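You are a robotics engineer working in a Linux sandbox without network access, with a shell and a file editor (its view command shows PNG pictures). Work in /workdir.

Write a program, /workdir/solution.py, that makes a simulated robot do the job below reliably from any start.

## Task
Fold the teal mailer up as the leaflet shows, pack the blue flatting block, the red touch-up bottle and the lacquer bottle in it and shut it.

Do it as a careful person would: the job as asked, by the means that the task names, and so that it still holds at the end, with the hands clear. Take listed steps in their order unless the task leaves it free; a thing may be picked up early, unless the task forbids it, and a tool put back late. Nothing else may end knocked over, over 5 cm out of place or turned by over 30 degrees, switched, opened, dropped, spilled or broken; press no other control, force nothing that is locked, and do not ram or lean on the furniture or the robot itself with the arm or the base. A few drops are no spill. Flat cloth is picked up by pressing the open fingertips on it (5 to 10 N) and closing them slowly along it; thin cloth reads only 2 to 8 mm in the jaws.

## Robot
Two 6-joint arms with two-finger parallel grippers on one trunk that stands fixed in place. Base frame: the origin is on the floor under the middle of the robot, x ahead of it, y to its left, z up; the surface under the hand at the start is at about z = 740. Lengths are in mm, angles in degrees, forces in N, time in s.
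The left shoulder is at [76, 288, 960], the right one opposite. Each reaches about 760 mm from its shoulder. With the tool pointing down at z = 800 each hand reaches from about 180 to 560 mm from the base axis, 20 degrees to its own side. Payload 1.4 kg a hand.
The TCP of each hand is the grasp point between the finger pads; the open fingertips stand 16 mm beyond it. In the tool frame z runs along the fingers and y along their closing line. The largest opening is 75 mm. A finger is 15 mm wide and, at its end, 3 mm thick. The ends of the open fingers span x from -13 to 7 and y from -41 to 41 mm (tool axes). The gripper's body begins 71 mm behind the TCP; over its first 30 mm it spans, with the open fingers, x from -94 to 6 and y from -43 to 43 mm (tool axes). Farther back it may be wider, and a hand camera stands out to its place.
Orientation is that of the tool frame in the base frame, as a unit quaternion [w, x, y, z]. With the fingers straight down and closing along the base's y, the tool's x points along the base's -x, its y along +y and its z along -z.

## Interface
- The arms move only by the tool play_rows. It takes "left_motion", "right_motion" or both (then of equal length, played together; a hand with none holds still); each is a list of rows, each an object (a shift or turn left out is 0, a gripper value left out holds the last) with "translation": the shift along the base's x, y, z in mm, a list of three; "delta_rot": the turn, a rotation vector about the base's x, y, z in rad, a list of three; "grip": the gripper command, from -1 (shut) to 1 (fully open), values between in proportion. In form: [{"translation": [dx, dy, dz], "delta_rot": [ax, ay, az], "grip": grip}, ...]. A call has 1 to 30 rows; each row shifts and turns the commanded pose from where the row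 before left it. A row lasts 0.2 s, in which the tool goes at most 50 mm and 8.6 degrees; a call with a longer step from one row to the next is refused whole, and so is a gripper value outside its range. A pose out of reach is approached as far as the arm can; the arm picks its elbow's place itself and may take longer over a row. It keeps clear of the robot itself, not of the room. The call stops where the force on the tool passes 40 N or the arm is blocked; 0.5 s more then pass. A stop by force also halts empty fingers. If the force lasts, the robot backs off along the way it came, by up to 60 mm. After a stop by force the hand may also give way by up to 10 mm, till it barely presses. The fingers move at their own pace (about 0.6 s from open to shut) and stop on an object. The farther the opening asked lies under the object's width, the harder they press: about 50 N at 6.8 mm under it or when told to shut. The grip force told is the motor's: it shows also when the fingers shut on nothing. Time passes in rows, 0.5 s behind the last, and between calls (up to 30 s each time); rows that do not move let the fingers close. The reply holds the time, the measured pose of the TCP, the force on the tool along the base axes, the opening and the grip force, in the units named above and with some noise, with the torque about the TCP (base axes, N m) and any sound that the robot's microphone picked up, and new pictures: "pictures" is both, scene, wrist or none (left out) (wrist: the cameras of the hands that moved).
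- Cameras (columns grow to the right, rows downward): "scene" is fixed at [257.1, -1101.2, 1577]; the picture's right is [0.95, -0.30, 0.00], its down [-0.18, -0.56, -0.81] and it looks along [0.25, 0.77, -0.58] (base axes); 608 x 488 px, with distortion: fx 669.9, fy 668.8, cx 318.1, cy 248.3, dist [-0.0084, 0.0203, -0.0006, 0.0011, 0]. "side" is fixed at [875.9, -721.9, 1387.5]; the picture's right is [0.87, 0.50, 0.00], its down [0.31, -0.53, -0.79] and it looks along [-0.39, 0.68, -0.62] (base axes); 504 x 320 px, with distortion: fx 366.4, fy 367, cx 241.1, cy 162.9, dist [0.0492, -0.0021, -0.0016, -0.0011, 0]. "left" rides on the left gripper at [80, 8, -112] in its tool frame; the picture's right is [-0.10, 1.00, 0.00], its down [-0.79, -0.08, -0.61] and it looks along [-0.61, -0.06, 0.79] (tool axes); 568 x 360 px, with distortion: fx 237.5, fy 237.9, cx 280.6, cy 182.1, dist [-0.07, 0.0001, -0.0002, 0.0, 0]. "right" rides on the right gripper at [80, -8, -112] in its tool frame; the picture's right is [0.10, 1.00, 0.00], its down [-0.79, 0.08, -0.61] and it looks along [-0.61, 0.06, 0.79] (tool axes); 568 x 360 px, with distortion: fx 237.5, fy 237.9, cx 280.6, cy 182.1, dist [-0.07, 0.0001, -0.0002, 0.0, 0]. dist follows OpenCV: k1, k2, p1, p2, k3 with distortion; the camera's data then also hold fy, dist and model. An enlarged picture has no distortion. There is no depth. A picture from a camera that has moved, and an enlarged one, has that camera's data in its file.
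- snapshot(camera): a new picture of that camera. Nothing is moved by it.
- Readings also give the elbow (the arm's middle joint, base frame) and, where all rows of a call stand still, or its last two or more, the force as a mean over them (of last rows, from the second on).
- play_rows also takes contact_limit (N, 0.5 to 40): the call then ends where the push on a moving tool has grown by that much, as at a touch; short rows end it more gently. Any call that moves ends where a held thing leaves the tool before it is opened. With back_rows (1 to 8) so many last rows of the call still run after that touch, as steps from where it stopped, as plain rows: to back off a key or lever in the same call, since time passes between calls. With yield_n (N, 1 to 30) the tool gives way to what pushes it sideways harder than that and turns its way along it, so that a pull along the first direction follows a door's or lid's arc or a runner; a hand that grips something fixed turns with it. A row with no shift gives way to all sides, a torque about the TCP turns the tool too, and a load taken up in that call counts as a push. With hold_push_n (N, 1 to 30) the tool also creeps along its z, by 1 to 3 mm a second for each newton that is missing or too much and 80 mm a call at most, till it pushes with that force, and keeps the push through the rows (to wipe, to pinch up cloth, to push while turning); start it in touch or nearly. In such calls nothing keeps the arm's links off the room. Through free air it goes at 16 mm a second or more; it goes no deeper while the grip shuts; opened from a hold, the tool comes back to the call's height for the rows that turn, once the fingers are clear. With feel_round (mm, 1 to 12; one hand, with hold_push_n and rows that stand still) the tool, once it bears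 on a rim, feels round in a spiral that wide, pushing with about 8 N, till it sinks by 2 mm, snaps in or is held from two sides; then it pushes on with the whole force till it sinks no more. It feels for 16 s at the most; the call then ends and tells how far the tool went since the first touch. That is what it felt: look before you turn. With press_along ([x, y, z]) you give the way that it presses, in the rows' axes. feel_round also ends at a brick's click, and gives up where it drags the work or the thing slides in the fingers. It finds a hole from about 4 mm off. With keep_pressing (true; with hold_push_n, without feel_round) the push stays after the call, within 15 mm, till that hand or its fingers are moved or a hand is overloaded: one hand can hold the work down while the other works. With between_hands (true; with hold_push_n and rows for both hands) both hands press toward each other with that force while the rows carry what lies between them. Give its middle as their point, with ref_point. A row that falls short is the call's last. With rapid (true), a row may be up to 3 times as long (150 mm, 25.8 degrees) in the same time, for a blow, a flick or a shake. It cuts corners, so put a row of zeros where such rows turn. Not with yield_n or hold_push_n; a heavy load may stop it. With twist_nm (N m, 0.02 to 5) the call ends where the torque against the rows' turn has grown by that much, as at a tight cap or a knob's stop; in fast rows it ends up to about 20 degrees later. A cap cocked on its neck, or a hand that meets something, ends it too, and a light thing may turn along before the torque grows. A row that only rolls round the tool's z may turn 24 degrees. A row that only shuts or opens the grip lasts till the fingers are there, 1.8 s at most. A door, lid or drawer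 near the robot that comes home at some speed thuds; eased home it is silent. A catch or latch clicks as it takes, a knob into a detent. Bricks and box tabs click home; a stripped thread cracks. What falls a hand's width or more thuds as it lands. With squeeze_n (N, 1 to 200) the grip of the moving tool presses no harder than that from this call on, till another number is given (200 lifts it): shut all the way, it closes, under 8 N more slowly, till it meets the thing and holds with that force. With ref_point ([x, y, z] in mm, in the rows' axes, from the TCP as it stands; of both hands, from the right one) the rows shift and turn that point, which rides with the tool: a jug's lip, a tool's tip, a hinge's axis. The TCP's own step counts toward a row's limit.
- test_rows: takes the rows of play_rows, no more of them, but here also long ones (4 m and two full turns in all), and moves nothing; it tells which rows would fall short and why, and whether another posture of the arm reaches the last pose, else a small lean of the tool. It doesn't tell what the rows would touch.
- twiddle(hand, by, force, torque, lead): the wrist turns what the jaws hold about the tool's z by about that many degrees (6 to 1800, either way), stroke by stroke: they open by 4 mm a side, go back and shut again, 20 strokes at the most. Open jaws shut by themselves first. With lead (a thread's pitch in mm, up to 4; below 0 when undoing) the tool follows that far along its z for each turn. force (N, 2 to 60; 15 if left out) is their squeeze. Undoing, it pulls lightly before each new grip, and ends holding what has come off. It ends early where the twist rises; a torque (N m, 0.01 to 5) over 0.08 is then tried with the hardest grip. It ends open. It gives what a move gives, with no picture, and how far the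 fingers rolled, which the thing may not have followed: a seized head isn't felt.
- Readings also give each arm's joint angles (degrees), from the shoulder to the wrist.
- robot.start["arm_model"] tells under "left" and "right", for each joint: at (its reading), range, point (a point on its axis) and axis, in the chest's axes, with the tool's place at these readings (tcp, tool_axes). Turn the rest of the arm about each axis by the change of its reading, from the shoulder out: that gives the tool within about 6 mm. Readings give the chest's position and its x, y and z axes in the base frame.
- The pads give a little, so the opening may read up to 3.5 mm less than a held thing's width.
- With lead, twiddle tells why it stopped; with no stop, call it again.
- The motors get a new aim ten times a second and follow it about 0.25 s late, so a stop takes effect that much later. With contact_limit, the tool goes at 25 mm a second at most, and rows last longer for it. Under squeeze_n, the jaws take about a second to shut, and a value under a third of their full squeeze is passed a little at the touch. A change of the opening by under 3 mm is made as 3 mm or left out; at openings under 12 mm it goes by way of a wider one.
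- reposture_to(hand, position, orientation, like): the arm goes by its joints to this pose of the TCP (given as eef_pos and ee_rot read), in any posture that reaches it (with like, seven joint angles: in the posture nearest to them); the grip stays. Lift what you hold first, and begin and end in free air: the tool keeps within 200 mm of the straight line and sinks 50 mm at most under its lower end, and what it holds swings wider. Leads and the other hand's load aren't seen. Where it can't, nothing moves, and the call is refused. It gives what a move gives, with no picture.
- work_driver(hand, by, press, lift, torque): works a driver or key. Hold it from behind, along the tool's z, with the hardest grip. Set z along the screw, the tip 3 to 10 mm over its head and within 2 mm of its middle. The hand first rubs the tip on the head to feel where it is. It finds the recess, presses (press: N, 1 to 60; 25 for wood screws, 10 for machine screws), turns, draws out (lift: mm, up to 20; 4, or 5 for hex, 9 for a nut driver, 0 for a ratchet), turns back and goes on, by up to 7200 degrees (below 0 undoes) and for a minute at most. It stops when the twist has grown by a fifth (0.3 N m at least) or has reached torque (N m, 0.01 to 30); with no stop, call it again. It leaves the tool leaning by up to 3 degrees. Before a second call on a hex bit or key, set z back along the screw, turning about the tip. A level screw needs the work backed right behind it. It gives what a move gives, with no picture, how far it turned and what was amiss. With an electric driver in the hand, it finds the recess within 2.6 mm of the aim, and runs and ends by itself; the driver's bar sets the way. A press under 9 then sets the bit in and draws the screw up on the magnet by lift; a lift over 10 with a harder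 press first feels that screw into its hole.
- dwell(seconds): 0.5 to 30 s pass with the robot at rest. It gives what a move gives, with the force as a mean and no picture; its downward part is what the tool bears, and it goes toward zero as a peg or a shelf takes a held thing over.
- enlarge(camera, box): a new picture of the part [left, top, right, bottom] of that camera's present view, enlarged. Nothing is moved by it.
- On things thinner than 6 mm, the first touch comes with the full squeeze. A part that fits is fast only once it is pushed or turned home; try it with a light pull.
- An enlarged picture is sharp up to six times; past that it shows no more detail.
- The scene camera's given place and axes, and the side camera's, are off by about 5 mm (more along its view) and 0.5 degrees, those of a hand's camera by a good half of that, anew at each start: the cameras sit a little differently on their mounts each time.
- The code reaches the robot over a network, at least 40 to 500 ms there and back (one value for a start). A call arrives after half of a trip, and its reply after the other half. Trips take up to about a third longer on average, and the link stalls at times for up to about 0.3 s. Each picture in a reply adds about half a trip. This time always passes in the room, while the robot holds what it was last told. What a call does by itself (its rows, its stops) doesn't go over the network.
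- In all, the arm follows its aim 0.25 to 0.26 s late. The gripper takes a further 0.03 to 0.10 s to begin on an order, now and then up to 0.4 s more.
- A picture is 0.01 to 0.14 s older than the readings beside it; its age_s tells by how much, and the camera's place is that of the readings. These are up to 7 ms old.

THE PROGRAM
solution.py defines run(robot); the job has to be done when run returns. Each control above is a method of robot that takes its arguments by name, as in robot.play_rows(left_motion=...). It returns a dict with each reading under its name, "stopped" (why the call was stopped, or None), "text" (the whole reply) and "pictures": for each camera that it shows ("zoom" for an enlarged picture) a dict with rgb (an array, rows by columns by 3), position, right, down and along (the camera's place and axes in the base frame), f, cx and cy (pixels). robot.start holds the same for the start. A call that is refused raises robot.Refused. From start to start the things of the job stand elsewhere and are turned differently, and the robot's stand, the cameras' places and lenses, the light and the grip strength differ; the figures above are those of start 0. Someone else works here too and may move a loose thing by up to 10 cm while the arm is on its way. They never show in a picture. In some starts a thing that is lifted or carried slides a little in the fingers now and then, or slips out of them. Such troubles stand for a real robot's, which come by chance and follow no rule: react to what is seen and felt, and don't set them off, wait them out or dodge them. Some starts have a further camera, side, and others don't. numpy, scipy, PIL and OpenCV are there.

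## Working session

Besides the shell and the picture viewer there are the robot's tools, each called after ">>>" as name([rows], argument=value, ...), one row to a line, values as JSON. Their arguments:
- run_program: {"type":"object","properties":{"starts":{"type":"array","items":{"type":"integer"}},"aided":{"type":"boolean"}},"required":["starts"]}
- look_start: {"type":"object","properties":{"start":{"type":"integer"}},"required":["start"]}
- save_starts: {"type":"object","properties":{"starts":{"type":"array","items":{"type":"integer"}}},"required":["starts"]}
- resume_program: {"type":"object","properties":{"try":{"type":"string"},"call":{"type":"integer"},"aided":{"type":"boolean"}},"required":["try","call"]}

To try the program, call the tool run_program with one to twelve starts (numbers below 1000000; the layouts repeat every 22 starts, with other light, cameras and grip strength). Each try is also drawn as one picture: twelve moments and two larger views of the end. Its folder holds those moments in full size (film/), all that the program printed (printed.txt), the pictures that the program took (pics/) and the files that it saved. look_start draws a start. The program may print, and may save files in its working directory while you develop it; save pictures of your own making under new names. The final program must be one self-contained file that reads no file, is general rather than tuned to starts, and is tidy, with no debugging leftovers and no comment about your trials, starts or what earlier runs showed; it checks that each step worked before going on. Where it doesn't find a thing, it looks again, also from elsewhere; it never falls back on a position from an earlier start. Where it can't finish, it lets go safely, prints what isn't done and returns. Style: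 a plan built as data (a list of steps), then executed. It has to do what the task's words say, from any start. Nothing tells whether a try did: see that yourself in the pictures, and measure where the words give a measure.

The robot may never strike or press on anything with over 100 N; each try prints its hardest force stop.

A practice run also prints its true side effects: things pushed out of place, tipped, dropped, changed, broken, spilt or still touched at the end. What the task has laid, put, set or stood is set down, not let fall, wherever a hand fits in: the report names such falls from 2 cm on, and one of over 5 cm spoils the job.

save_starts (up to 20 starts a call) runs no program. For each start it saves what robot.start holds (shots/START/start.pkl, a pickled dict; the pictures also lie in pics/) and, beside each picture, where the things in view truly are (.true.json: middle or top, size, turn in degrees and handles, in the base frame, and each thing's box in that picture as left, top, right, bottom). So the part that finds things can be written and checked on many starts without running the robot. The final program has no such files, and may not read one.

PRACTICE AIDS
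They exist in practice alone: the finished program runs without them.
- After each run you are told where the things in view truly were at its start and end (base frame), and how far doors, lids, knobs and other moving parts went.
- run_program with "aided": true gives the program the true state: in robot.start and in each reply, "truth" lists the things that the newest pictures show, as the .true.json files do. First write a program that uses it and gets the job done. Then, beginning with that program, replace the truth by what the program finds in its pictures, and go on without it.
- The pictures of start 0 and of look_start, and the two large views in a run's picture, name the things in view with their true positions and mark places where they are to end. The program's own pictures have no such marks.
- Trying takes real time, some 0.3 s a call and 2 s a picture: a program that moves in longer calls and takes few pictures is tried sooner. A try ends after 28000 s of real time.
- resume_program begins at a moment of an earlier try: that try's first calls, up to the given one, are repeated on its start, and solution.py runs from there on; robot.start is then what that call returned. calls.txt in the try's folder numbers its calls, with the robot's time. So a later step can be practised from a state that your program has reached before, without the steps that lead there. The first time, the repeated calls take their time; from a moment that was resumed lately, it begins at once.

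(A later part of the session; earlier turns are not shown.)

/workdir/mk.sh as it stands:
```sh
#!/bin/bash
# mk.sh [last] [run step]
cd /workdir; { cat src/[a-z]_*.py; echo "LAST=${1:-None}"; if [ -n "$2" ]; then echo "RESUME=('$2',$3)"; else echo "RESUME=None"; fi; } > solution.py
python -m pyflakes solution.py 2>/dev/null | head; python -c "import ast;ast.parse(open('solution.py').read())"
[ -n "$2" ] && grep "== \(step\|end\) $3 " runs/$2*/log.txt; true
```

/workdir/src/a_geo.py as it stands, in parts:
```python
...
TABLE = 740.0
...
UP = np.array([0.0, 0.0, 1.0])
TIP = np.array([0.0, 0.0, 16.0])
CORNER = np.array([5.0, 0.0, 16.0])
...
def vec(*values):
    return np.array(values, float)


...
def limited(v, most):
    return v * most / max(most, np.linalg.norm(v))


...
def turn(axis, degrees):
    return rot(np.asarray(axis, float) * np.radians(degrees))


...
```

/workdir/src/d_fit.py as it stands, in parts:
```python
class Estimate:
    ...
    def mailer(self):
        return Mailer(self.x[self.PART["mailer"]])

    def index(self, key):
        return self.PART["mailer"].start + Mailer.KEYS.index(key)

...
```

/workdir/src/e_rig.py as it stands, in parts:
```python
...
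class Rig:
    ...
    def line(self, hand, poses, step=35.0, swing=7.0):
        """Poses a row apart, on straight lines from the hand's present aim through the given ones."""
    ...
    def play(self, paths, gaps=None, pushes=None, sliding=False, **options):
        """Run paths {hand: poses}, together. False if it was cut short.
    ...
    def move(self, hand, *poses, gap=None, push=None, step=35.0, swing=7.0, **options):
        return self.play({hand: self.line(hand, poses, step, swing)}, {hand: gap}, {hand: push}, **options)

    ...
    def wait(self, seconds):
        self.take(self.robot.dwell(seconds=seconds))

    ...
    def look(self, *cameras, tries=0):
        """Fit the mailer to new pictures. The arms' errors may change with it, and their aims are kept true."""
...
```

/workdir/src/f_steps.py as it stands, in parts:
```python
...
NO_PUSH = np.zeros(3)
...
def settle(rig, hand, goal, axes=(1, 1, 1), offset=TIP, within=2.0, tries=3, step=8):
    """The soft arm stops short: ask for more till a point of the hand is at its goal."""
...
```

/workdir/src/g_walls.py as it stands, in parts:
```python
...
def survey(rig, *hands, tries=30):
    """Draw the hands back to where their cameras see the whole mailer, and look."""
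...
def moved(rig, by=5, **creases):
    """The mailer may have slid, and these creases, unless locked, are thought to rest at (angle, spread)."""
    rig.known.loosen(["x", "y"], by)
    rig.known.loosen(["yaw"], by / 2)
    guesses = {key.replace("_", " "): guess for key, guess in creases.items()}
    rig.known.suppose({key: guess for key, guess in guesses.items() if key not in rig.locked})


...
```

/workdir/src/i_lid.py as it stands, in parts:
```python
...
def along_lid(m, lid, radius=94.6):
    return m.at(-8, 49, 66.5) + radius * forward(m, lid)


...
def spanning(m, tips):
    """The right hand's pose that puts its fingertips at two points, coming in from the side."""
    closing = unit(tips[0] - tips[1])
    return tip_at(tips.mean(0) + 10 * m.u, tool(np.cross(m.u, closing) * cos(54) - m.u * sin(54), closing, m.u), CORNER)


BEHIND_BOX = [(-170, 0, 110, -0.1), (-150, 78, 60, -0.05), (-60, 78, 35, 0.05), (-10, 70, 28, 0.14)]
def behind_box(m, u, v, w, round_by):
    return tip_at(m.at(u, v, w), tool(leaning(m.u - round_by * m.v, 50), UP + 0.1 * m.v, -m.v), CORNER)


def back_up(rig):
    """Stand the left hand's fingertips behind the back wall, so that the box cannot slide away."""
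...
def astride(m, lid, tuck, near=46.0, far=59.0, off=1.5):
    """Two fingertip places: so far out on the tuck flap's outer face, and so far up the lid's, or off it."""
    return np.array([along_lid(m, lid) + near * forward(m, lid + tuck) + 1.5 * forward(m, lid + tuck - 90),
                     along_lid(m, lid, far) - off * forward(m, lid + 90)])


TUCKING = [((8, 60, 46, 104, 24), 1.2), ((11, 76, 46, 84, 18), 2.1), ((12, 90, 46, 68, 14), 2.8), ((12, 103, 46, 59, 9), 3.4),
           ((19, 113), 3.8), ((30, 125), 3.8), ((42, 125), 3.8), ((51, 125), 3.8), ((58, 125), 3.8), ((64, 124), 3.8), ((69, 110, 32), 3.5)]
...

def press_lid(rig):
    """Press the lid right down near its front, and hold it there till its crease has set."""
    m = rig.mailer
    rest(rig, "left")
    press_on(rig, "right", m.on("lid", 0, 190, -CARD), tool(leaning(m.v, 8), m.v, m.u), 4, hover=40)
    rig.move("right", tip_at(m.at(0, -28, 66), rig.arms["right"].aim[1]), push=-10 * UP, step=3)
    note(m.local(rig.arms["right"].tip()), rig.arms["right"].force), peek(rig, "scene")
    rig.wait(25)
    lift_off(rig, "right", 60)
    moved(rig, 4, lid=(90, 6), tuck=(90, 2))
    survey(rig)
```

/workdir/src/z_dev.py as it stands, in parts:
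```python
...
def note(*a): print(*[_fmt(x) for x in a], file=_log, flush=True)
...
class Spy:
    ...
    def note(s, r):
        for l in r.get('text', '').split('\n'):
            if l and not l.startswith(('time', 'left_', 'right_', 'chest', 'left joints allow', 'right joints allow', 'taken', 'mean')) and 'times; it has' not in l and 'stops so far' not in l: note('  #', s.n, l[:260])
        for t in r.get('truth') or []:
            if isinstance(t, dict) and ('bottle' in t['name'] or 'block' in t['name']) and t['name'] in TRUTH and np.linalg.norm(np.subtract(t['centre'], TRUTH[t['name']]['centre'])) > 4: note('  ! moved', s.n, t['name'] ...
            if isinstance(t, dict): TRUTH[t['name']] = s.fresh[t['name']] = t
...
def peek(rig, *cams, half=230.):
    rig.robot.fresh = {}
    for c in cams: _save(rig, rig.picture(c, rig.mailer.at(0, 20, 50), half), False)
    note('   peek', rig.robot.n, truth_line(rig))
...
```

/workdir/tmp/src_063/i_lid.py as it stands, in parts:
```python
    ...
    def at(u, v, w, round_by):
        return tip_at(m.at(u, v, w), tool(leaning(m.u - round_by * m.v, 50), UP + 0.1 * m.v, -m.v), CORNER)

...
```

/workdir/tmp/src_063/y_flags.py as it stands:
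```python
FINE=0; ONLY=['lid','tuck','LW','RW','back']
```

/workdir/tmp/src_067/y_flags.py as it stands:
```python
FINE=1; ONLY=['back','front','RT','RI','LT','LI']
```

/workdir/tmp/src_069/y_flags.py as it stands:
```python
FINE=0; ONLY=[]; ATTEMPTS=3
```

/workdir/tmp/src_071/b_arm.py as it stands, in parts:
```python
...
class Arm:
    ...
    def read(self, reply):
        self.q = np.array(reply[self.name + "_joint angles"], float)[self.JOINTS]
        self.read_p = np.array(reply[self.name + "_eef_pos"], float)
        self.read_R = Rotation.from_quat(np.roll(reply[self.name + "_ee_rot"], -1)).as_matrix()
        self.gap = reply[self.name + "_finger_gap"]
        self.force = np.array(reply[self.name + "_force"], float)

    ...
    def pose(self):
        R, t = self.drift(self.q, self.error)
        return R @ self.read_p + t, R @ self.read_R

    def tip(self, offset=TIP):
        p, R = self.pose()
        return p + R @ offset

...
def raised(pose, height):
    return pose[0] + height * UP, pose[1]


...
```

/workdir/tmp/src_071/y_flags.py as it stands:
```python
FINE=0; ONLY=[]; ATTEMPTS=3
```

>>> resume_program(try="071_start14", call=616, aided=true)

```text
start 14: the program ran to its end; ended at 1180 s after 52 calls; force stops 0; side effects: none; picture: runs/080_start14/film.png
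truly, at the start (base frame, mm): teal mailer middle [458.0, 70.0, 741.0], turned -79.0 degrees; blue flatting block middle [618.0, -130.0, 750.0], turned 114.0 degrees; teal mailer inside top [462.0, 71.0, 743.0], turned -79.0 degrees; red touch-up bottle middle [536.0, 385.0, 760.0], turned 116.0 degrees; lacquer bottle middle [636.0, 336.0, 760.0], turned 73.0 degrees; teal mailer right front ear middle [399.0, -47.0, 741.0], turned to -0.0 degrees (shut 90.0, open 0.0); teal mailer left front ear middle [360.0, 158.0, 741.0], turned to -0.0 degrees (shut 90.0, open 0.0); teal mailer left inner wall middle [422.0, 256.0, 741.0], turned to -0.0 degrees (shut 90.0, open 0.0); teal mailer front wall middle [378.0, 55.0, 741.0], turned to 0.0 degrees (shut 90.0, open 0.0); teal mailer left wall top middle [429.0, 222.0, 741.0], turned to -0.0 degrees (shut 90.0, open 0.0); teal mailer right outer wall middle [480.0, -46.0, 741.0], turned to -0.0 degrees (shut 90.0, open 0.0); teal mailer right wall top middle [487.0, -81.0, 741.0], turned to -0.0 degrees (shut 90.0, open 0.0); teal mailer right inner wall middle [493.0, -115.0, 741.0], turned to -0.0 degrees (shut 90.0, open 0.0); teal mailer left outer wall middle [435.0, 187.0, 741.0], turned to -0.0 degrees (shut 90.0, open 0.0); teal mailer right back ear middle [556.0, -17.0, 741.0], turned to 0.0 degrees (shut 90.0, open 0.0); teal mailer left back ear middle [517.0, 187.0, 741.0], turned to 0.0 degrees (shut 90.0, open 0.0)
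truly, at the end (base frame, mm): teal mailer middle [419.0, -14.0, 741.0], turned -80.0 degrees; blue flatting block middle [422.0, -45.0, 753.0], turned 11.0 degrees; teal mailer inside top [423.0, -13.0, 743.0], turned -80.0 degrees; red touch-up bottle middle [436.0, 27.0, 763.0], turned 96.0 degrees; lacquer bottle middle [404.0, 11.0, 763.0], turned 76.0 degrees; teal mailer right lid wing middle [433.0, -85.0, 831.0], turned to 95.1 degrees (shut 90.0, open 0.0); teal mailer right wall top middle [433.0, -96.0, 806.0], turned to 93.2 degrees (shut 90.0, open 0.0); teal mailer right outer wall middle [434.0, -99.0, 774.0], turned to 89.6 degrees (shut 90.0, open 0.0); teal mailer right inner wall middle [432.0, -92.0, 774.0], turned to 86.2 degrees (shut 90.0, open 0.0); teal mailer tuck flap middle [387.0, -20.0, 870.0], turned to 83.6 degrees (shut 90.0, open 0.0); teal mailer left lid wing middle [408.0, 60.0, 831.0], turned to 88.7 degrees (shut 90.0, open 0.0); teal mailer left wall top middle [405.0, 67.0, 807.0], turned to 90.2 degrees (shut 90.0, open 0.0); teal mailer left outer wall middle [404.0, 71.0, 774.0], turned to 89.6 degrees (shut 90.0, open 0.0); teal mailer left inner wall middle [406.0, 64.0, 775.0], turned to 89.2 degrees (shut 90.0, open 0.0); teal mailer lid middle [439.0, -11.0, 845.0], turned to 33.8 degrees (shut 90.0, open 0.0); teal mailer front wall middle [371.0, -22.0, 774.0], turned to 90.0 degrees (shut 90.0, open 0.0)
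truly, parts that move: teal mailer right front ear turns from 90 (shut) to 0 (open) degrees: -0 at the start, -0 to -0 on the way, -0 at the end; teal mailer left front ear turns from 90 (shut) to 0 (open) degrees: -0 at the start, -0 to -0 on the way, -0 at the end; teal mailer left inner wall turns from 90 (shut) to 0 (open) degrees: -0 at the start, -0 to 89.2 on the way, 89.2 at the end; teal mailer front wall turns from 90 (shut) to 0 (open) degrees: 0 at the start, 0 to 90 on the way, 90 at the end; teal mailer left wall top turns from 90 (shut) to 0 (open) degrees: -0 at the start, -0 to 90.6 on the way, 90.2 at the end; teal mailer right outer wall turns from 90 (shut) to 0 (open) degrees: -0 at the start, -0 to 89.6 on the way, 89.6 at the end; teal mailer right wall top turns from 90 (shut) to 0 (open) degrees: -0 at the start, -0 to 93.7 on the way, 93.2 at the end; teal mailer right inner wall turns from 90 (shut) to 0 (open) degrees: -0 at the start, -0 to 86.2 on the way, 86.2 at the end
Could not shut the lid: the lid stands at 36 degrees
```

```bash
cd /workdir; ./lid 080; echo 'FINE=0; ONLY=[]; ATTEMPTS=1; INJECT=(6,5)' > src/y_flags.py; ./mk.sh None 071 18 >/dev/null
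```

```text
== step 18 shut the lid call 616
-- tuck_in [] 616
[-8.4 51.5 30.3]
look 623 [0.73 0.67] [422.4 -21.8 -88.4] lid=-2 tuck=50 | true [427, -16] y-88
lag [ 0.6 -1.4 -3.5] [-0.8 -0.9 0. ] 62.1 60.8peek 627 [427, -16] y-88 tuck=50
lag [-1.5 -5.6 2.8] [-0.8 -0.9 0. ] 64.9 64.8peek 629 [427, -16] y-88 lid=9 tuck=59
lag [-1.3 -1.4 -2.3] [-1.7 -4.2 1.7] 64.9 66.4peek 631 [427, -16] y-88 lid=12 tuck=73
lag [0.2 4. 0.7] [-2.5 -5.1 0.3] 65.1 66.3peek 633 [427, -16] y-88 lid=12 tuck=90
lag [-0.5 3.7 2.7] [-2.4 -2.7 0.7] 60.5 60.4peek 635 [427, -16] y-88 lid=13 tuck=105
lag [-1.7 -2.1 6. ] [-2.7 -0.4 2.3] 46.4 48.3peek 637 [423, -17] y-88 lid=8 tuck=128
lag [-2.6 -3. 3.4] [-3.7 -1.7 5.9] 40.5 41.4peek 639 [416, -19] y-88 lid=12 tuck=141
lag [-2.3 -2.5 -1. ] [-5.2 -3.5 7.9] 40.3 41.4peek 641 [415, -19] y-88 lid=24 tuck=141
lag [-1.3 -1.1 -3.7] [-6.6 -5. 7.3] 40.3 41.4peek 643 [415, -18] y-87 lid=34 tuck=140
lag [ 0.9 -0.5 -4.1] [-7.4 -5.7 5.1] 40.3 41.4peek 645 [416, -17] y-86 lid=43 tuck=140
lag [ 2.4 -1.4 -5. ] [-6.8 -6. 2.7] 40.3 42.0peek 647 [418, -15] y-86 lid=50 tuck=140
lag [ 4.6 -12. -12.4] [-5.4 -6.8 -0.4] 40.3 41.3peek 649 [419, -14] y-84 lid=40 tuck=140
lag [ 5.6 -10.2 -4.4] [ -2.6 -14. -7.8] 54.2 54.1peek 651 [421, -14] y-80 lid=57 tuck=113
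lag [ 6. -10.8 -10.9] [ -2.6 -14. -7.8] 51.7 53.1peek 653 [421, -14] y-80 lid=59 tuck=115
look 660 [0.92 0.83 0.83] [413.5 -20.6 -81.2] lid=36 tuck=83 | true [419, -14] y-80 lid=34 tuck=84
FAILED 660 [check] Trouble('the lid stands at 36 degrees') 
```

>>> resume_program(try="071_start14", call=616, aided=true)

```text
start 14: the program ran to its end; ended at 1179 s after 52 calls; force stops 0; side effects: none; picture: runs/081_start14/film.png
truly, at the start (base frame, mm): teal mailer middle [458.0, 70.0, 741.0], turned -79.0 degrees; blue flatting block middle [618.0, -130.0, 750.0], turned 114.0 degrees; teal mailer inside top [462.0, 71.0, 743.0], turned -79.0 degrees; red touch-up bottle middle [536.0, 385.0, 760.0], turned 116.0 degrees; lacquer bottle middle [636.0, 336.0, 760.0], turned 73.0 degrees; teal mailer right front ear middle [399.0, -47.0, 741.0], turned to -0.0 degrees (shut 90.0, open 0.0); teal mailer left front ear middle [360.0, 158.0, 741.0], turned to -0.0 degrees (shut 90.0, open 0.0); teal mailer left inner wall middle [422.0, 256.0, 741.0], turned to -0.0 degrees (shut 90.0, open 0.0); teal mailer front wall middle [378.0, 55.0, 741.0], turned to 0.0 degrees (shut 90.0, open 0.0); teal mailer left wall top middle [429.0, 222.0, 741.0], turned to -0.0 degrees (shut 90.0, open 0.0); teal mailer right outer wall middle [480.0, -46.0, 741.0], turned to -0.0 degrees (shut 90.0, open 0.0); teal mailer right wall top middle [487.0, -81.0, 741.0], turned to -0.0 degrees (shut 90.0, open 0.0); teal mailer right inner wall middle [493.0, -115.0, 741.0], turned to -0.0 degrees (shut 90.0, open 0.0); teal mailer left outer wall middle [435.0, 187.0, 741.0], turned to -0.0 degrees (shut 90.0, open 0.0); teal mailer right back ear middle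 [556.0, -17.0, 741.0], turned to 0.0 degrees (shut 90.0, open 0.0); teal mailer left back ear middle [517.0, 187.0, 741.0], turned to 0.0 degrees (shut 90.0, open 0.0)
truly, at the end (base frame, mm): teal mailer middle [411.0, -19.0, 741.0], turned -82.0 degrees; blue flatting block middle [413.0, -50.0, 753.0], turned 10.0 degrees; teal mailer inside top [415.0, -19.0, 743.0], turned -82.0 degrees; red touch-up bottle middle [426.0, 21.0, 763.0], turned 94.0 degrees; lacquer bottle middle [393.0, 6.0, 763.0], turned 74.0 degrees; teal mailer right lid wing middle [431.0, -89.0, 841.0], turned to 95.1 degrees (shut 90.0, open 0.0); teal mailer right wall top middle [423.0, -101.0, 806.0], turned to 92.9 degrees (shut 90.0, open 0.0); teal mailer right outer wall middle [424.0, -104.0, 774.0], turned to 89.6 degrees (shut 90.0, open 0.0); teal mailer right inner wall middle [423.0, -97.0, 775.0], turned to 86.5 degrees (shut 90.0, open 0.0); teal mailer tuck flap middle [397.0, -21.0, 887.0], turned to 84.0 degrees (shut 90.0, open 0.0); teal mailer left lid wing middle [409.0, 56.0, 841.0], turned to 88.7 degrees (shut 90.0, open 0.0); teal mailer left wall top middle [399.0, 63.0, 807.0], turned to 90.0 degrees (shut 90.0, open 0.0); teal mailer left outer wall middle [399.0, 66.0, 774.0], turned to 89.6 degrees (shut 90.0, open 0.0); teal mailer left inner wall middle [400.0, 59.0, 775.0], turned to 89.4 degrees (shut 90.0, open 0.0); teal mailer lid middle [442.0, -15.0, 851.0], turned to 20.6 degrees (shut 90.0, open 0.0); teal mailer front wall middle [363.0, -26.0, 774.0], turned to 90.0 degrees (shut 90.0, open 0.0)
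truly, parts that move: teal mailer right front ear turns from 90 (shut) to 0 (open) degrees: -0 at the start, -0 to -0 on the way, -0 at the end; teal mailer left front ear turns from 90 (shut) to 0 (open) degrees: -0 at the start, -0 to -0 on the way, -0 at the end; teal mailer left inner wall turns from 90 (shut) to 0 (open) degrees: -0 at the start, -0 to 89.4 on the way, 89.4 at the end; teal mailer front wall turns from 90 (shut) to 0 (open) degrees: 0 at the start, 0 to 90 on the way, 90 at the end; teal mailer left wall top turns from 90 (shut) to 0 (open) degrees: -0 at the start, -0 to 90.6 on the way, 90 at the end; teal mailer right outer wall turns from 90 (shut) to 0 (open) degrees: -0 at the start, -0 to 89.6 on the way, 89.6 at the end; teal mailer right wall top turns from 90 (shut) to 0 (open) degrees: -0 at the start, -0 to 93.7 on the way, 92.9 at the end; teal mailer right inner wall turns from 90 (shut) to 0 (open) degrees: -0 at the start, -0 to 86.5 on the way, 86.5 at the end
Could not shut the lid: the lid stands at 22 degrees
```

```bash
cd /workdir; ./lid 081
```

```text
== step 18 shut the lid call 616
-- tuck_in [] 616
[-8.9 51.1 28.8]
look 622 [0.73 0.67] [422.2 -21.9 -88.4] lid=-2 tuck=50 | true [427, -16] y-88
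lag [ 0.9 0.2 -0.7] [-1.4 -2.2 0. ] 62.1 60.8peek 626 [427, -16] y-88 tuck=49
lag [-1. -4.2 4.8] [-1.4 -2.2 0. ] 64.9 64.8peek 628 [427, -16] y-88 lid=8 tuck=56
lag [-1.3 -2.1 -1.8] [-2. -4.7 2.9] 64.9 66.4peek 630 [427, -16] y-88 lid=11 tuck=66
lag [ 0.9 4.4 -1.3] [-2.7 -6. 1.8] 65.1 66.3peek 632 [427, -16] y-88 lid=13 tuck=81
lag [ 0.2 4.1 -0.4] [-2.2 -3.3 1. ] 60.5 60.4peek 634 [427, -16] y-88 lid=14 tuck=96
lag [-0.7 2.9 6.8] [-2.1 -0.9 0.7] 48.1 48.3peek 636 [427, -16] y-88 lid=13 tuck=121
# 637 stopped in row 9 (right hand): the held thing left the tool
lag [-4.2 0.4 7.3] [-2.5 0.9 4.8] 40.1 41.4peek 639 [417, -20] y-88 lid=12 tuck=141
lag [-4.2 -1.3 2.2] [-5. 1.1 9.2] 40.1 41.4peek 641 [417, -21] y-88 lid=22 tuck=142
lag [-2.6 -0.4 -0.6] [-7.5 0.4 10.5] 40.3 41.4peek 643 [417, -20] y-87 lid=31 tuck=141
lag [-0. -0.5 -1.9] [-9.1 0.2 10.1] 40.3 41.4peek 645 [418, -17] y-86 lid=39 tuck=141
lag [ 2. -0.9 -2.8] [-9.1 -0.2 9. ] 40.5 42.0peek 647 [420, -15] y-85 lid=46 tuck=140
lag [ 2.7 -11.5 -11. ] [-7.9 -0.7 7.3] 40.5 41.3peek 649 [420, -15] y-85 lid=34 tuck=140
lag [ 5.8 -17. -15.2] [-6.3 -7.6 0.8] 53.7 54.1peek 651 [417, -17] y-80 lid=32 tuck=124
lag [ 7.6 -14.6 -11.9] [-6.3 -7.6 0.8] 53.4 53.1peek 653 [416, -17] y-80 lid=38 tuck=127
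look 662 [0.85 0.84 0.84] [405.5 -25.6 -82.8] lid=22 tuck=84 | true [411, -19] y-82 lid=21 tuck=84
FAILED 662 [check] Trouble('the lid stands at 22 degrees') 
```

```bash
cd /workdir; cat > /tmp/e.py <<'E'
exec(open('/workdir/ed.py').read())
s=open('/workdir/src/i_lid.py').read()
a=s.index('TUCKING = ['); b=s.index('def press_lid')
s=s[:a]+'''BENDING = [((8, 60, 45, 104, 24), 1.1), ((11, 76, 45, 84, 18), 1.8), ((12, 92, 45, 68, 13), 2.3), ((16, 96, 44, 64), 2.5),
           ((25, 104, 44, 64), 2.8), ((33, 114, 44, 62), 3), ((39, 123, 44, 60), 3.2)]


def tuck_in(rig):
    """One finger bends the tuck flap down. Then both squeeze it right in, astride its crease, and bring the lid down."""
    if rig.mailer["lid"] > 70:
        return
    back_up(rig)
    rig.known.x[60:62] += (rig.mailer.v * INJECT[0])[:2]; rig.known.x[62] += INJECT[1]
    m, arm = rig.mailer, rig.arms["right"]
    lid, bent, extra = max(0, m["lid"]), m["tuck"], np.zeros(3)

    def span(tips, push=3.5):
        p, R = spanning(m, tips)
        path = rig.line("right", [(p + extra, R)], 4, 3)
        gaps = np.linspace(arm.gap, np.linalg.norm(tips[0] - tips[1]), len(path) + 1)[1:]
        rig.play({"right": path + path[-1:] * 2}, {"right": np.r_[gaps, gaps[-1], gaps[-1]]}, {"right": -push * UP}, sliding=True)
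        note("lag", (p + R @ TIP - arm.tip()) @ m.R, extra @ m.R, arm.gap, gaps[-1]), peek(rig, "scene")
        return limited(extra + 0.6 * (p + R @ TIP - arm.tip()), 18)

    first = astride(m, lid, bent, 44, 122, 28)
    p, R = spanning(m, first)
    rig.move("right", (p + 60 * UP + 90 * m.u - 50 * m.v, R), (p + 45 * UP + 20 * m.u, R), (p + 22 * UP, R), gap=62)
    settle(rig, "right", p + 16 * UP, offset=np.zeros(3))
    extra = (arm.aim[0] - arm.pose()[0]) * vec(1, 1, 0)
    span(first, 0)
    for (least, tuck, *places), push in BENDING:
        if tuck > bent:
            extra = span(astride(m, max(least, min(lid + 6, 46)), tuck, *places), push)
    rig.known.x[62] = TABLE
    for _ in range(2):
        moved(rig, 6, lid=(39 + 14 * _, 12), tuck=(123, 12))
        rig.look("right", "scene", tries=30)
        m = rig.mailer
        tips = [arm.tip(CORNER + vec(0, s * arm.gap / 2, 0)) for s in (-1, 1)]
        note("legs", [np.linalg.norm(((t - along_lid(m, m["lid"])) @ m.R)[1:]) for t in tips])
        p, R = arm.pose()
        hinge = m.at(0, 49, 66.5)
        for angle in np.linspace(0, (53, 65)[_] - m["lid"], 3)[1:]:
            roll = turn(m.u, angle)
            goal = hinge + roll @ (p - hinge)
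            rig.move("right", (goal + extra, roll @ R), step=4, swing=3, sliding=True)
            extra = limited(extra + 0.6 * (goal - arm.pose()[0]), 18)
            note("lag", (goal - arm.pose()[0]) @ m.R, extra @ m.R), peek(rig, "scene")
    span(astride(m, 68, 98, 40, 60), 3)
    for lid, height in ((76, 84), (85, 82)):
        span(np.array([m.at(-8, -70, height), astride(m, lid, 0)[1]]))
    rig.wait(12)
    rig.move("right", raised(arm.pose(), 10), raised(arm.pose(), 70), step=15, push=NO_PUSH)
    rig.move("left", *[behind_box(m, *place) for place in BEHIND_BOX[::-1]], step=15)
    moved(rig, 8, lid=(80, 8), tuck=(95, 6), left_wing=(90, 2), right_wing=(90, 2))
    survey(rig)


'''+s[b:]
open('/workdir/src/i_lid.py','w').write(s)
E
python /tmp/e.py; echo 'FINE=0; ONLY=[]; ATTEMPTS=3; INJECT=(0,0)' > src/y_flags.py; ./mk.sh None 071 18 >/dev/null; cat src/d_fit.py
```

```text
class Estimate:
    """What is known about the arms' errors, the fixed cameras and the mailer, refined with every picture."""
    PART = {"left": slice(0, 18), "right": slice(18, 36), "scene": slice(36, 42), "side": slice(42, 48),
            "left play": slice(48, 54), "right play": slice(54, 60), "mailer": slice(60, 60 + len(Mailer.KEYS))}
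    EDGE_NOISE = 2.0

    def __init__(self, arms):
        self.arms = arms
        self.x = np.zeros(self.PART["mailer"].stop)
        fixed = vec(6, 6, 6, 0.5, 0.5, 0.5)
        self.cov = np.diag(np.r_[Arm.ERROR_SPREAD, Arm.ERROR_SPREAD, fixed, fixed, np.zeros(len(self.x) - 48)] ** 2)
        self.doubt = self.cov[:48, :48].copy()
        self.random = np.random.default_rng(0)

    @property
    def mailer(self):
        return Mailer(self.x[self.PART["mailer"]])

    def index(self, key):
        return self.PART["mailer"].start + Mailer.KEYS.index(key)

    def spread(self, key):
        return np.sqrt(self.cov[self.index(key), self.index(key)])

    def forget(self, indices, spread):
        self.cov[indices, :] = self.cov[:, indices] = 0
        self.cov[indices, indices] = np.square(spread)

    def expect(self, key, value=None, spread=0.0):
        """Take a new guess for one of the mailer's values."""
        if value is not None:
            self.x[self.index(key)] = value
        self.forget([self.index(key)], spread)

    def suppose(self, guesses):
        """guesses {key: (value, spread)}"""
        for key, (value, spread) in guesses.items():
            self.expect(key, value, spread)

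    def loosen(self, keys, spread):
        for key in keys:
            self.cov[self.index(key), self.index(key)] += spread ** 2

    def trust_cameras(self):
        """Hold the arms' and cameras' errors fixed, so that a poor fit cannot spoil them."""
        self.doubt = self.cov[:48, :48].copy()
        self.forget(np.arange(48), 0)

    def doubt_cameras(self):
        self.cov[:48, :48] = self.doubt

    def place(self, view, x=None):
        x = self.x if x is None else x
        error = x[self.PART[view.name]]
        if view.arm:
            R, t = view.arm.drift(view.q, error, x[self.PART[view.name + " play"]])
            view.p = R @ (view.given_p + view.tool_R @ error[12:15]) + t
            view.R = R @ rot(view.tool_R @ np.radians(error[15:])) @ view.given_R
        else:
            view.p, view.R = view.given_p + error[:3], rot(np.radians(error[3:])) @ view.given_R
        return view

    def camera_motion(self, view):
        """How the camera shifts and turns with each value."""
        motion = np.zeros((6, len(self.x)))
        self.place(view)
        p, R = view.p, view.R
        for part in [view.name] + [view.name + " play"] * bool(view.arm):
            for i in range(self.PART[part].start, self.PART[part].stop):
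                if self.cov[i, i] > 0:
                    self.place(view, self.x + 0.1 * np.eye(len(self.x))[i])
                    motion[:, i] = np.r_[view.p - p, rotvec(view.R @ R.T)] / 0.1
        self.place(view)
        return motion

    def slopes(self, view, motion, mailer, frames, P, normal, panel):
        """How each edge point moves along its normal in the picture with each value."""
        pixel = view.project(P)
        G = np.stack([((view.project(P + 0.1 * axis) - pixel) * normal).sum(1) / 0.1 for axis in np.eye(3)], 1)
        J = -np.hstack([G, np.cross(P - view.p, G)]) @ motion
        columns = [G, np.radians(np.cross(P - mailer.p, G))]
        for k, name in enumerate(CREASES):
            (R, p), (_, point, axis, _) = frames[name], PANELS[name]
            columns.append((np.radians((np.cross(R @ axis, P - p - R @ point) * G).sum(1)) * HANGS_ON[panel, k])[:, None])
        J[:, self.PART["mailer"]] = np.hstack(columns)
        return J

    def root(self):
        values, vectors = np.linalg.eigh(self.cov)
        return vectors[:, values > 1e-9] * np.sqrt(values[values > 1e-9])

    def search(self, views, motions, root, tries):
        """A rough fit by the areas of teal, for when the guess may be far off."""
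        places = [(view.p, view.R) for view in views]

        def score(z):
            change = root @ z
            frames, total = Mailer((self.x + change)[self.PART["mailer"]]).frames(), 0.0
            for view, motion, (p, R) in zip(views, motions, places):
                twist = motion @ change
                view.p, view.R = p + twist[:3], rot(twist[3:]) @ R
                total += view.overlap(frames)
            return total - 0.5 * z @ z

        best = np.zeros(root.shape[1])
        for width in (1.2, 0.8, 0.5, 0.35, 0.25, 0.15, 0.1):
            guesses = np.vstack([best, best + width * self.random.standard_normal((tries, len(best)))])
            top = guesses[np.argsort([-score(z) for z in guesses])[:5]]
            best = max([top[0], top.mean(0)], key=score)
        return best

    def fit(self, views, tries=0, start=None):
        """Bring the estimate into line with these pictures. Gives the share of expected edges found in each."""
        for hand in HANDS:
            self.x[self.PART[hand + " play"]] = 0
            self.forget(np.arange(len(self.x))[self.PART[hand + " play"]], Arm.PLAY_SPREAD)
        motions = [self.camera_motion(view) for view in views]
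        root, x0 = self.root(), self.x.copy()
        if start is not None:
            z, doubt = np.linalg.lstsq(root, start - x0, rcond=None)[0], 0.25
        elif tries:
            z, doubt = self.search(views, motions, root, tries), 1.0
        else:
            z, doubt = np.zeros(root.shape[1]), 2.5
        for width in doubt * vec(1, 0.7, 0.45, 0.3, 0.2, 0.1, 0.05, 0):
            self.x = x0 + root @ z
            mailer = self.mailer
            frames, rows, misses, reaches, shares = mailer.frames(), [], [], [], []
            for view, motion in zip(views, motions):
                edges = expected_edges(frames, self.place(view))
                J = self.slopes(view, motion, mailer, frames, edges["P"], edges["normal"], edges["panel"]) @ root
                reach = np.clip(width * np.linalg.norm(J, axis=1), 0, 32) + 3
                miss, found = find_edges(view, edges, reach)
                rows.append(J[found]), misses.append(miss[found]), reaches.append(reach[found])
                shares.append(found.sum() / (len(found) + 1))
            J, miss, reach = np.vstack(rows), np.concatenate(misses), np.concatenate(reaches)
            step = np.zeros(len(z))
            for soft in (1, 0.5, 0.35, 0.35):
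                weight = 1 / (1 + ((miss - J @ step) / (soft * reach)) ** 2) ** 2 / (self.EDGE_NOISE * reach / 3) ** 2
                information = np.eye(len(z)) + J.T @ (J * weight[:, None])
                step = np.linalg.solve(information, J.T @ (weight * miss) - z)
            z = z + step
        self.x, self.cov = x0 + root @ z, root @ np.linalg.solve(information, root.T)
        self.share_errors()
        for view in views:
            self.place(view)
        return shares

    def agreement(self, views, changes):
        """How well the pictures would show the mailer with some of its values changed."""
        state = self.mailer.state
        for key, value in changes.items():
            state[Mailer.KEYS.index(key)] = value
        frames, total = Mailer(state).frames(), 0.0
        for view in views:
            edges = expected_edges(frames, view)
            miss, found = find_edges(view, edges, 4)
            unhidden = np.abs(view.sample(view.label, edges["pixel"][None])[0]) if len(miss) else 0
            total += np.where(found, 1.5 - (miss / 3) ** 2, -0.4 - 1.2 * unhidden).sum() + 0.3 * view.overlap(frames)
        return total

    def fit_any(self, views, tries):
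        """Fit, and also try other guesses: the mailer may have been moved, and a crease in doubt may be at any angle."""
        doubtful = [crease for crease in CREASES if self.spread(crease) >= 6]
        guess = self.x.copy(), self.cov.copy()
        shares = self.fit(views, tries)

        def try_also(changes, tries=0, start=None):
            nonlocal guess, shares
            score, x, cov = self.agreement(views, {}), self.x, self.cov
            self.x, self.cov = guess[0].copy(), guess[1].copy()
            self.suppose(changes)
            new_guess = self.x.copy(), self.cov.copy()
            new_shares = self.fit(views, tries, start)
            if self.agreement(views, {}) > score + 10:
                guess, shares = new_guess, new_shares
            else:
                self.x, self.cov = x, cov
                self.share_errors()
                for view in views:
                    self.place(view)

        if np.mean(shares) < 0.42:
            try_also({"x": (None, 50), "y": (None, 50), "yaw": (None, 25)}, 150)
        for crease in doubtful:
            angle = max(range(-4, 116, 4), key=lambda angle: self.agreement(views, {crease: angle}))
            if abs(angle - self.mailer[crease]) > 5:
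                start = self.x.copy()
                start[self.index(crease)] = angle
                try_also({crease: (angle, 5)}, start=start)
        return shares

    def fit_fingertips(self, view):
        """The fingertips in a hand's own picture tell how its camera sits on the mount."""
        points = view.arm.read_p + np.array([[5.7, s * (view.gap / 2 + 2), 16] for s in (-1, 1)]) @ view.tool_R.T
        mount = np.arange(12, 18) + self.PART[view.name].start

        def pixels(error):
            view.p = view.given_p + view.tool_R @ error[:3]
            view.R = rot(view.tool_R @ np.radians(error[3:])) @ view.given_R
            return view.project(points)

        expected = pixels(self.x[mount])
        seen = [find_fingertip(view, pixel) for pixel in expected]
        if all(pixel is not None for pixel in seen):
            J = np.zeros((4, len(self.x)))
            J[:, mount] = np.column_stack([(pixels(self.x[mount] + 0.1 * e) - expected).ravel() / 0.1 for e in np.eye(6)])
            miss, noise = (seen - expected).ravel(), J @ self.cov @ J.T + 1.5 ** 2 * np.eye(4)
            if miss @ np.linalg.solve(noise, miss) < 20:
                gain = self.cov @ J.T @ np.linalg.inv(noise)
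                self.x, self.cov = self.x + gain @ miss, self.cov - gain @ J @ self.cov
        self.share_errors()

    def share_errors(self):
        for hand in HANDS:
            self.arms[hand].error = self.x[self.PART[hand]].copy()
```

>>> resume_program(try="071_start14", call=616, aided=true)

```text
start 14: the program ran to its end; ended at 1217 s after 64 calls; force stops 0; side effects: none; picture: runs/082_start14/film.png
truly, at the start (base frame, mm): teal mailer middle [458.0, 70.0, 741.0], turned -79.0 degrees; blue flatting block middle [618.0, -130.0, 750.0], turned 114.0 degrees; teal mailer inside top [462.0, 71.0, 743.0], turned -79.0 degrees; red touch-up bottle middle [536.0, 385.0, 760.0], turned 116.0 degrees; lacquer bottle middle [636.0, 336.0, 760.0], turned 73.0 degrees; teal mailer right front ear middle [399.0, -47.0, 741.0], turned to -0.0 degrees (shut 90.0, open 0.0); teal mailer left front ear middle [360.0, 158.0, 741.0], turned to -0.0 degrees (shut 90.0, open 0.0); teal mailer left inner wall middle [422.0, 256.0, 741.0], turned to -0.0 degrees (shut 90.0, open 0.0); teal mailer front wall middle [378.0, 55.0, 741.0], turned to 0.0 degrees (shut 90.0, open 0.0); teal mailer left wall top middle [429.0, 222.0, 741.0], turned to -0.0 degrees (shut 90.0, open 0.0); teal mailer right outer wall middle [480.0, -46.0, 741.0], turned to -0.0 degrees (shut 90.0, open 0.0); teal mailer right wall top middle [487.0, -81.0, 741.0], turned to -0.0 degrees (shut 90.0, open 0.0); teal mailer right inner wall middle [493.0, -115.0, 741.0], turned to -0.0 degrees (shut 90.0, open 0.0); teal mailer left outer wall middle [435.0, 187.0, 741.0], turned to -0.0 degrees (shut 90.0, open 0.0); teal mailer right back ear middle [556.0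, -17.0, 741.0], turned to 0.0 degrees (shut 90.0, open 0.0); teal mailer left back ear middle [517.0, 187.0, 741.0], turned to 0.0 degrees (shut 90.0, open 0.0)
truly, at the end (base frame, mm): teal mailer middle [423.0, -17.0, 741.0], turned -88.0 degrees; blue flatting block middle [422.0, -46.0, 753.0], turned 3.0 degrees; red touch-up bottle middle [442.0, 21.0, 763.0], turned 88.0 degrees; lacquer bottle middle [408.0, 11.0, 763.0], turned 68.0 degrees; teal mailer right wall top middle [426.0, -99.0, 806.0], turned to 93.2 degrees (shut 90.0, open 0.0); teal mailer right outer wall middle [426.0, -103.0, 774.0], turned to 89.6 degrees (shut 90.0, open 0.0); teal mailer right inner wall middle [426.0, -96.0, 774.0], turned to 86.1 degrees (shut 90.0, open 0.0); teal mailer right lid wing middle [427.0, -89.0, 781.0], turned to 95.1 degrees (shut 90.0, open 0.0); teal mailer left wall top middle [419.0, 66.0, 807.0], turned to 90.2 degrees (shut 90.0, open 0.0); teal mailer left outer wall middle [419.0, 69.0, 774.0], turned to 89.6 degrees (shut 90.0, open 0.0); teal mailer left inner wall middle [420.0, 62.0, 775.0], turned to 89.1 degrees (shut 90.0, open 0.0); teal mailer left lid wing middle [421.0, 58.0, 781.0], turned to 89.1 degrees (shut 90.0, open 0.0); teal mailer lid middle [423.0, -17.0, 805.0], turned to 90.7 degrees (shut 90.0, open 0.0); teal mailer front wall middle [373.0, -19.0, 774.0], turned to 89.2 degrees (shut 90.0, open 0.0); teal mailer tuck flap middle [376.0, -19.0, 775.0], turned to 89.0 degrees (shut 90.0, open 0.0); teal mailer back wall middle [471.0, -15.0, 774.0], turned to 91.1 degrees (shut 90.0, open 0.0)
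truly, parts that move: teal mailer right front ear turns from 90 (shut) to 0 (open) degrees: -0 at the start, -0 to -0 on the way, -0 at the end; teal mailer left front ear turns from 90 (shut) to 0 (open) degrees: -0 at the start, -0 to -0 on the way, -0 at the end; teal mailer left inner wall turns from 90 (shut) to 0 (open) degrees: -0 at the start, -0 to 89.1 on the way, 89.1 at the end; teal mailer front wall turns from 90 (shut) to 0 (open) degrees: 0 at the start, 0 to 91.2 on the way, 89.2 at the end; teal mailer left wall top turns from 90 (shut) to 0 (open) degrees: -0 at the start, -0 to 90.6 on the way, 90.2 at the end; teal mailer right outer wall turns from 90 (shut) to 0 (open) degrees: -0 at the start, -0 to 89.6 on the way, 89.6 at the end; teal mailer right wall top turns from 90 (shut) to 0 (open) degrees: -0 at the start, -0 to 93.7 on the way, 93.2 at the end; teal mailer right inner wall turns from 90 (shut) to 0 (open) degrees: -0 at the start, -0 to 86.1 on the way, 86.1 at the end
```

```bash
cd /workdir; ./lid 082 60
```

```text
== step 18 shut the lid call 616
-- tuck_in [] 616
[-9.9 50.9 29.2]
look 622 [0.73 0.67] [421.9 -21.9 -88.5] lid=-2 tuck=50 | true [427, -16] y-88
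lag [ 1.2 -1.1 -3.6] [-1.4 -1.4 0. ] 62.1 60.7peek 626 [427, -16] y-88 tuck=50
lag [-0.1 -2.1 3.3] [-1.4 -1.4 0. ] 62.1 63.9peek 628 [427, -16] y-88 lid=9 tuck=59
lag [ 0.3 1.7 -1.9] [-1.5 -2.6 2. ] 64.9 65.5peek 630 [427, -16] y-88 lid=11 tuck=73
lag [ 1.5 3.7 -0.6] [-1.4 -1.6 0.9] 64.9 63.8peek 632 [427, -16] y-88 lid=12 tuck=90
lag [ 1.2 0.3 -1.4] [-0.5 0.6 0.5] 53.2 53.1peek 634 [427, -16] y-88 lid=13 tuck=97
lag [ 1.7 -0.6 2.2] [ 0.3 0.8 -0.4] 49.3 49.4peek 636 [425, -16] y-88 lid=20 tuck=113
lag [ 1.4 -1.9 -0.5] [1.3 0.4 0.9] 45.7 45.3peek 638 [424, -16] y-88 lid=24 tuck=125
lag [ 1. -3.9 -2.1] [ 2.1 -0.7 0.7] 41.1 41.0peek 640 [423, -16] y-88 lid=26 tuck=136
look 642 [0.44 0.56] [417. -22.2 -88.5] lid=29 tuck=107 | true [423, -16] y-88 lid=26 tuck=136
legs [37.6 52]
lag [-1.5 -0.7 -1.6] [ 1.8 -3.5 -1.5]peek 644 [422, -18] y-88 lid=36 tuck=137
lag [-1.1 -0.2 -0.9] [ 1.2 -3.6 -2. ]peek 646 [422, -18] y-88 lid=49 tuck=138
look 648 [0.58 0.56] [415.9 -23.5 -88.5] lid=52 tuck=106 | true [422, -18] y-88 lid=49 tuck=138
legs [37.9 52.6]
lag [-0.2 -0.1 -1.1] [ 1.1 -3.7 -2.7]peek 650 [422, -18] y-88 lid=55 tuck=138
lag [ 2.1 -3.1 -14.1] [ 2.3 -5.5 -11.2]peek 652 [426, -15] y-87 lid=54 tuck=141
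lag [ 3. -10.3 -1.4] [ 2.3 -5.5 -11.2] 49.6 51.4peek 654 [427, -15] y-87 lid=62 tuck=117
lag [-1.2 -0.5 12. ] [ 2.3 -5.5 -11.2] 62.2 62.1peek 656 [423, -17] y-88 lid=87 tuck=93
lag [ 1.2 -2. 7.8] [ 2.3 -5.5 -11.2] 62.1 61.0peek 658 [423, -17] y-88 lid=92 tuck=88
look 665 [0.76 0.69 0.84] [417.8 -22.8 -88. ] lid=92 tuck=84 | true [423, -17] y-88 lid=91 tuck=88
-- press_lid [] 665
[ -1.7 -27.2 65.5] [ 0.6 1.5 12.9]
peek 672 [423, -17] y-88 lid=92 tuck=88
look 679 [0.73 0.71 0.89] [417.7 -23. -87.9] lid=92 tuck=90 | true [423, -17] y-88 lid=91 tuck=89
== end 19 call 680
```

```bash
cd /workdir; ls; wc -l src/*.py; cat mk.sh; cat src/y_flags.py
```

```text
box.py
devlib.py
dry.py
e.py
ed.py
kin.py
lg
lid
m.jpg
mk.sh
mont.py
off.py
pics
runs
sh
shots
solution.py
src
st
start0
t1.py
tmp
vis.py
   176 src/a_geo.py
   114 src/b_arm.py
   279 src/c_see.py
   218 src/d_fit.py
   136 src/e_rig.py
   267 src/f_steps.py
   249 src/g_walls.py
   114 src/h_sides.py
   162 src/i_lid.py
   232 src/j_things.py
    65 src/k_plan.py
     1 src/y_flags.py
   103 src/z_dev.py
  2116 total
#!/bin/bash
# mk.sh [last] [run step]
cd /workdir; { cat src/[a-z]_*.py; echo "LAST=${1:-None}"; if [ -n "$2" ]; then echo "RESUME=('$2',$3)"; else echo "RESUME=None"; fi; } > solution.py
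python -m pyflakes solution.py 2>/dev/null | head; python -c "import ast;ast.parse(open('solution.py').read())"
[ -n "$2" ] && grep "== \(step\|end\) $3 " runs/$2*/log.txt; true
FINE=0; ONLY=[]; ATTEMPTS=3; INJECT=(0,0)
```

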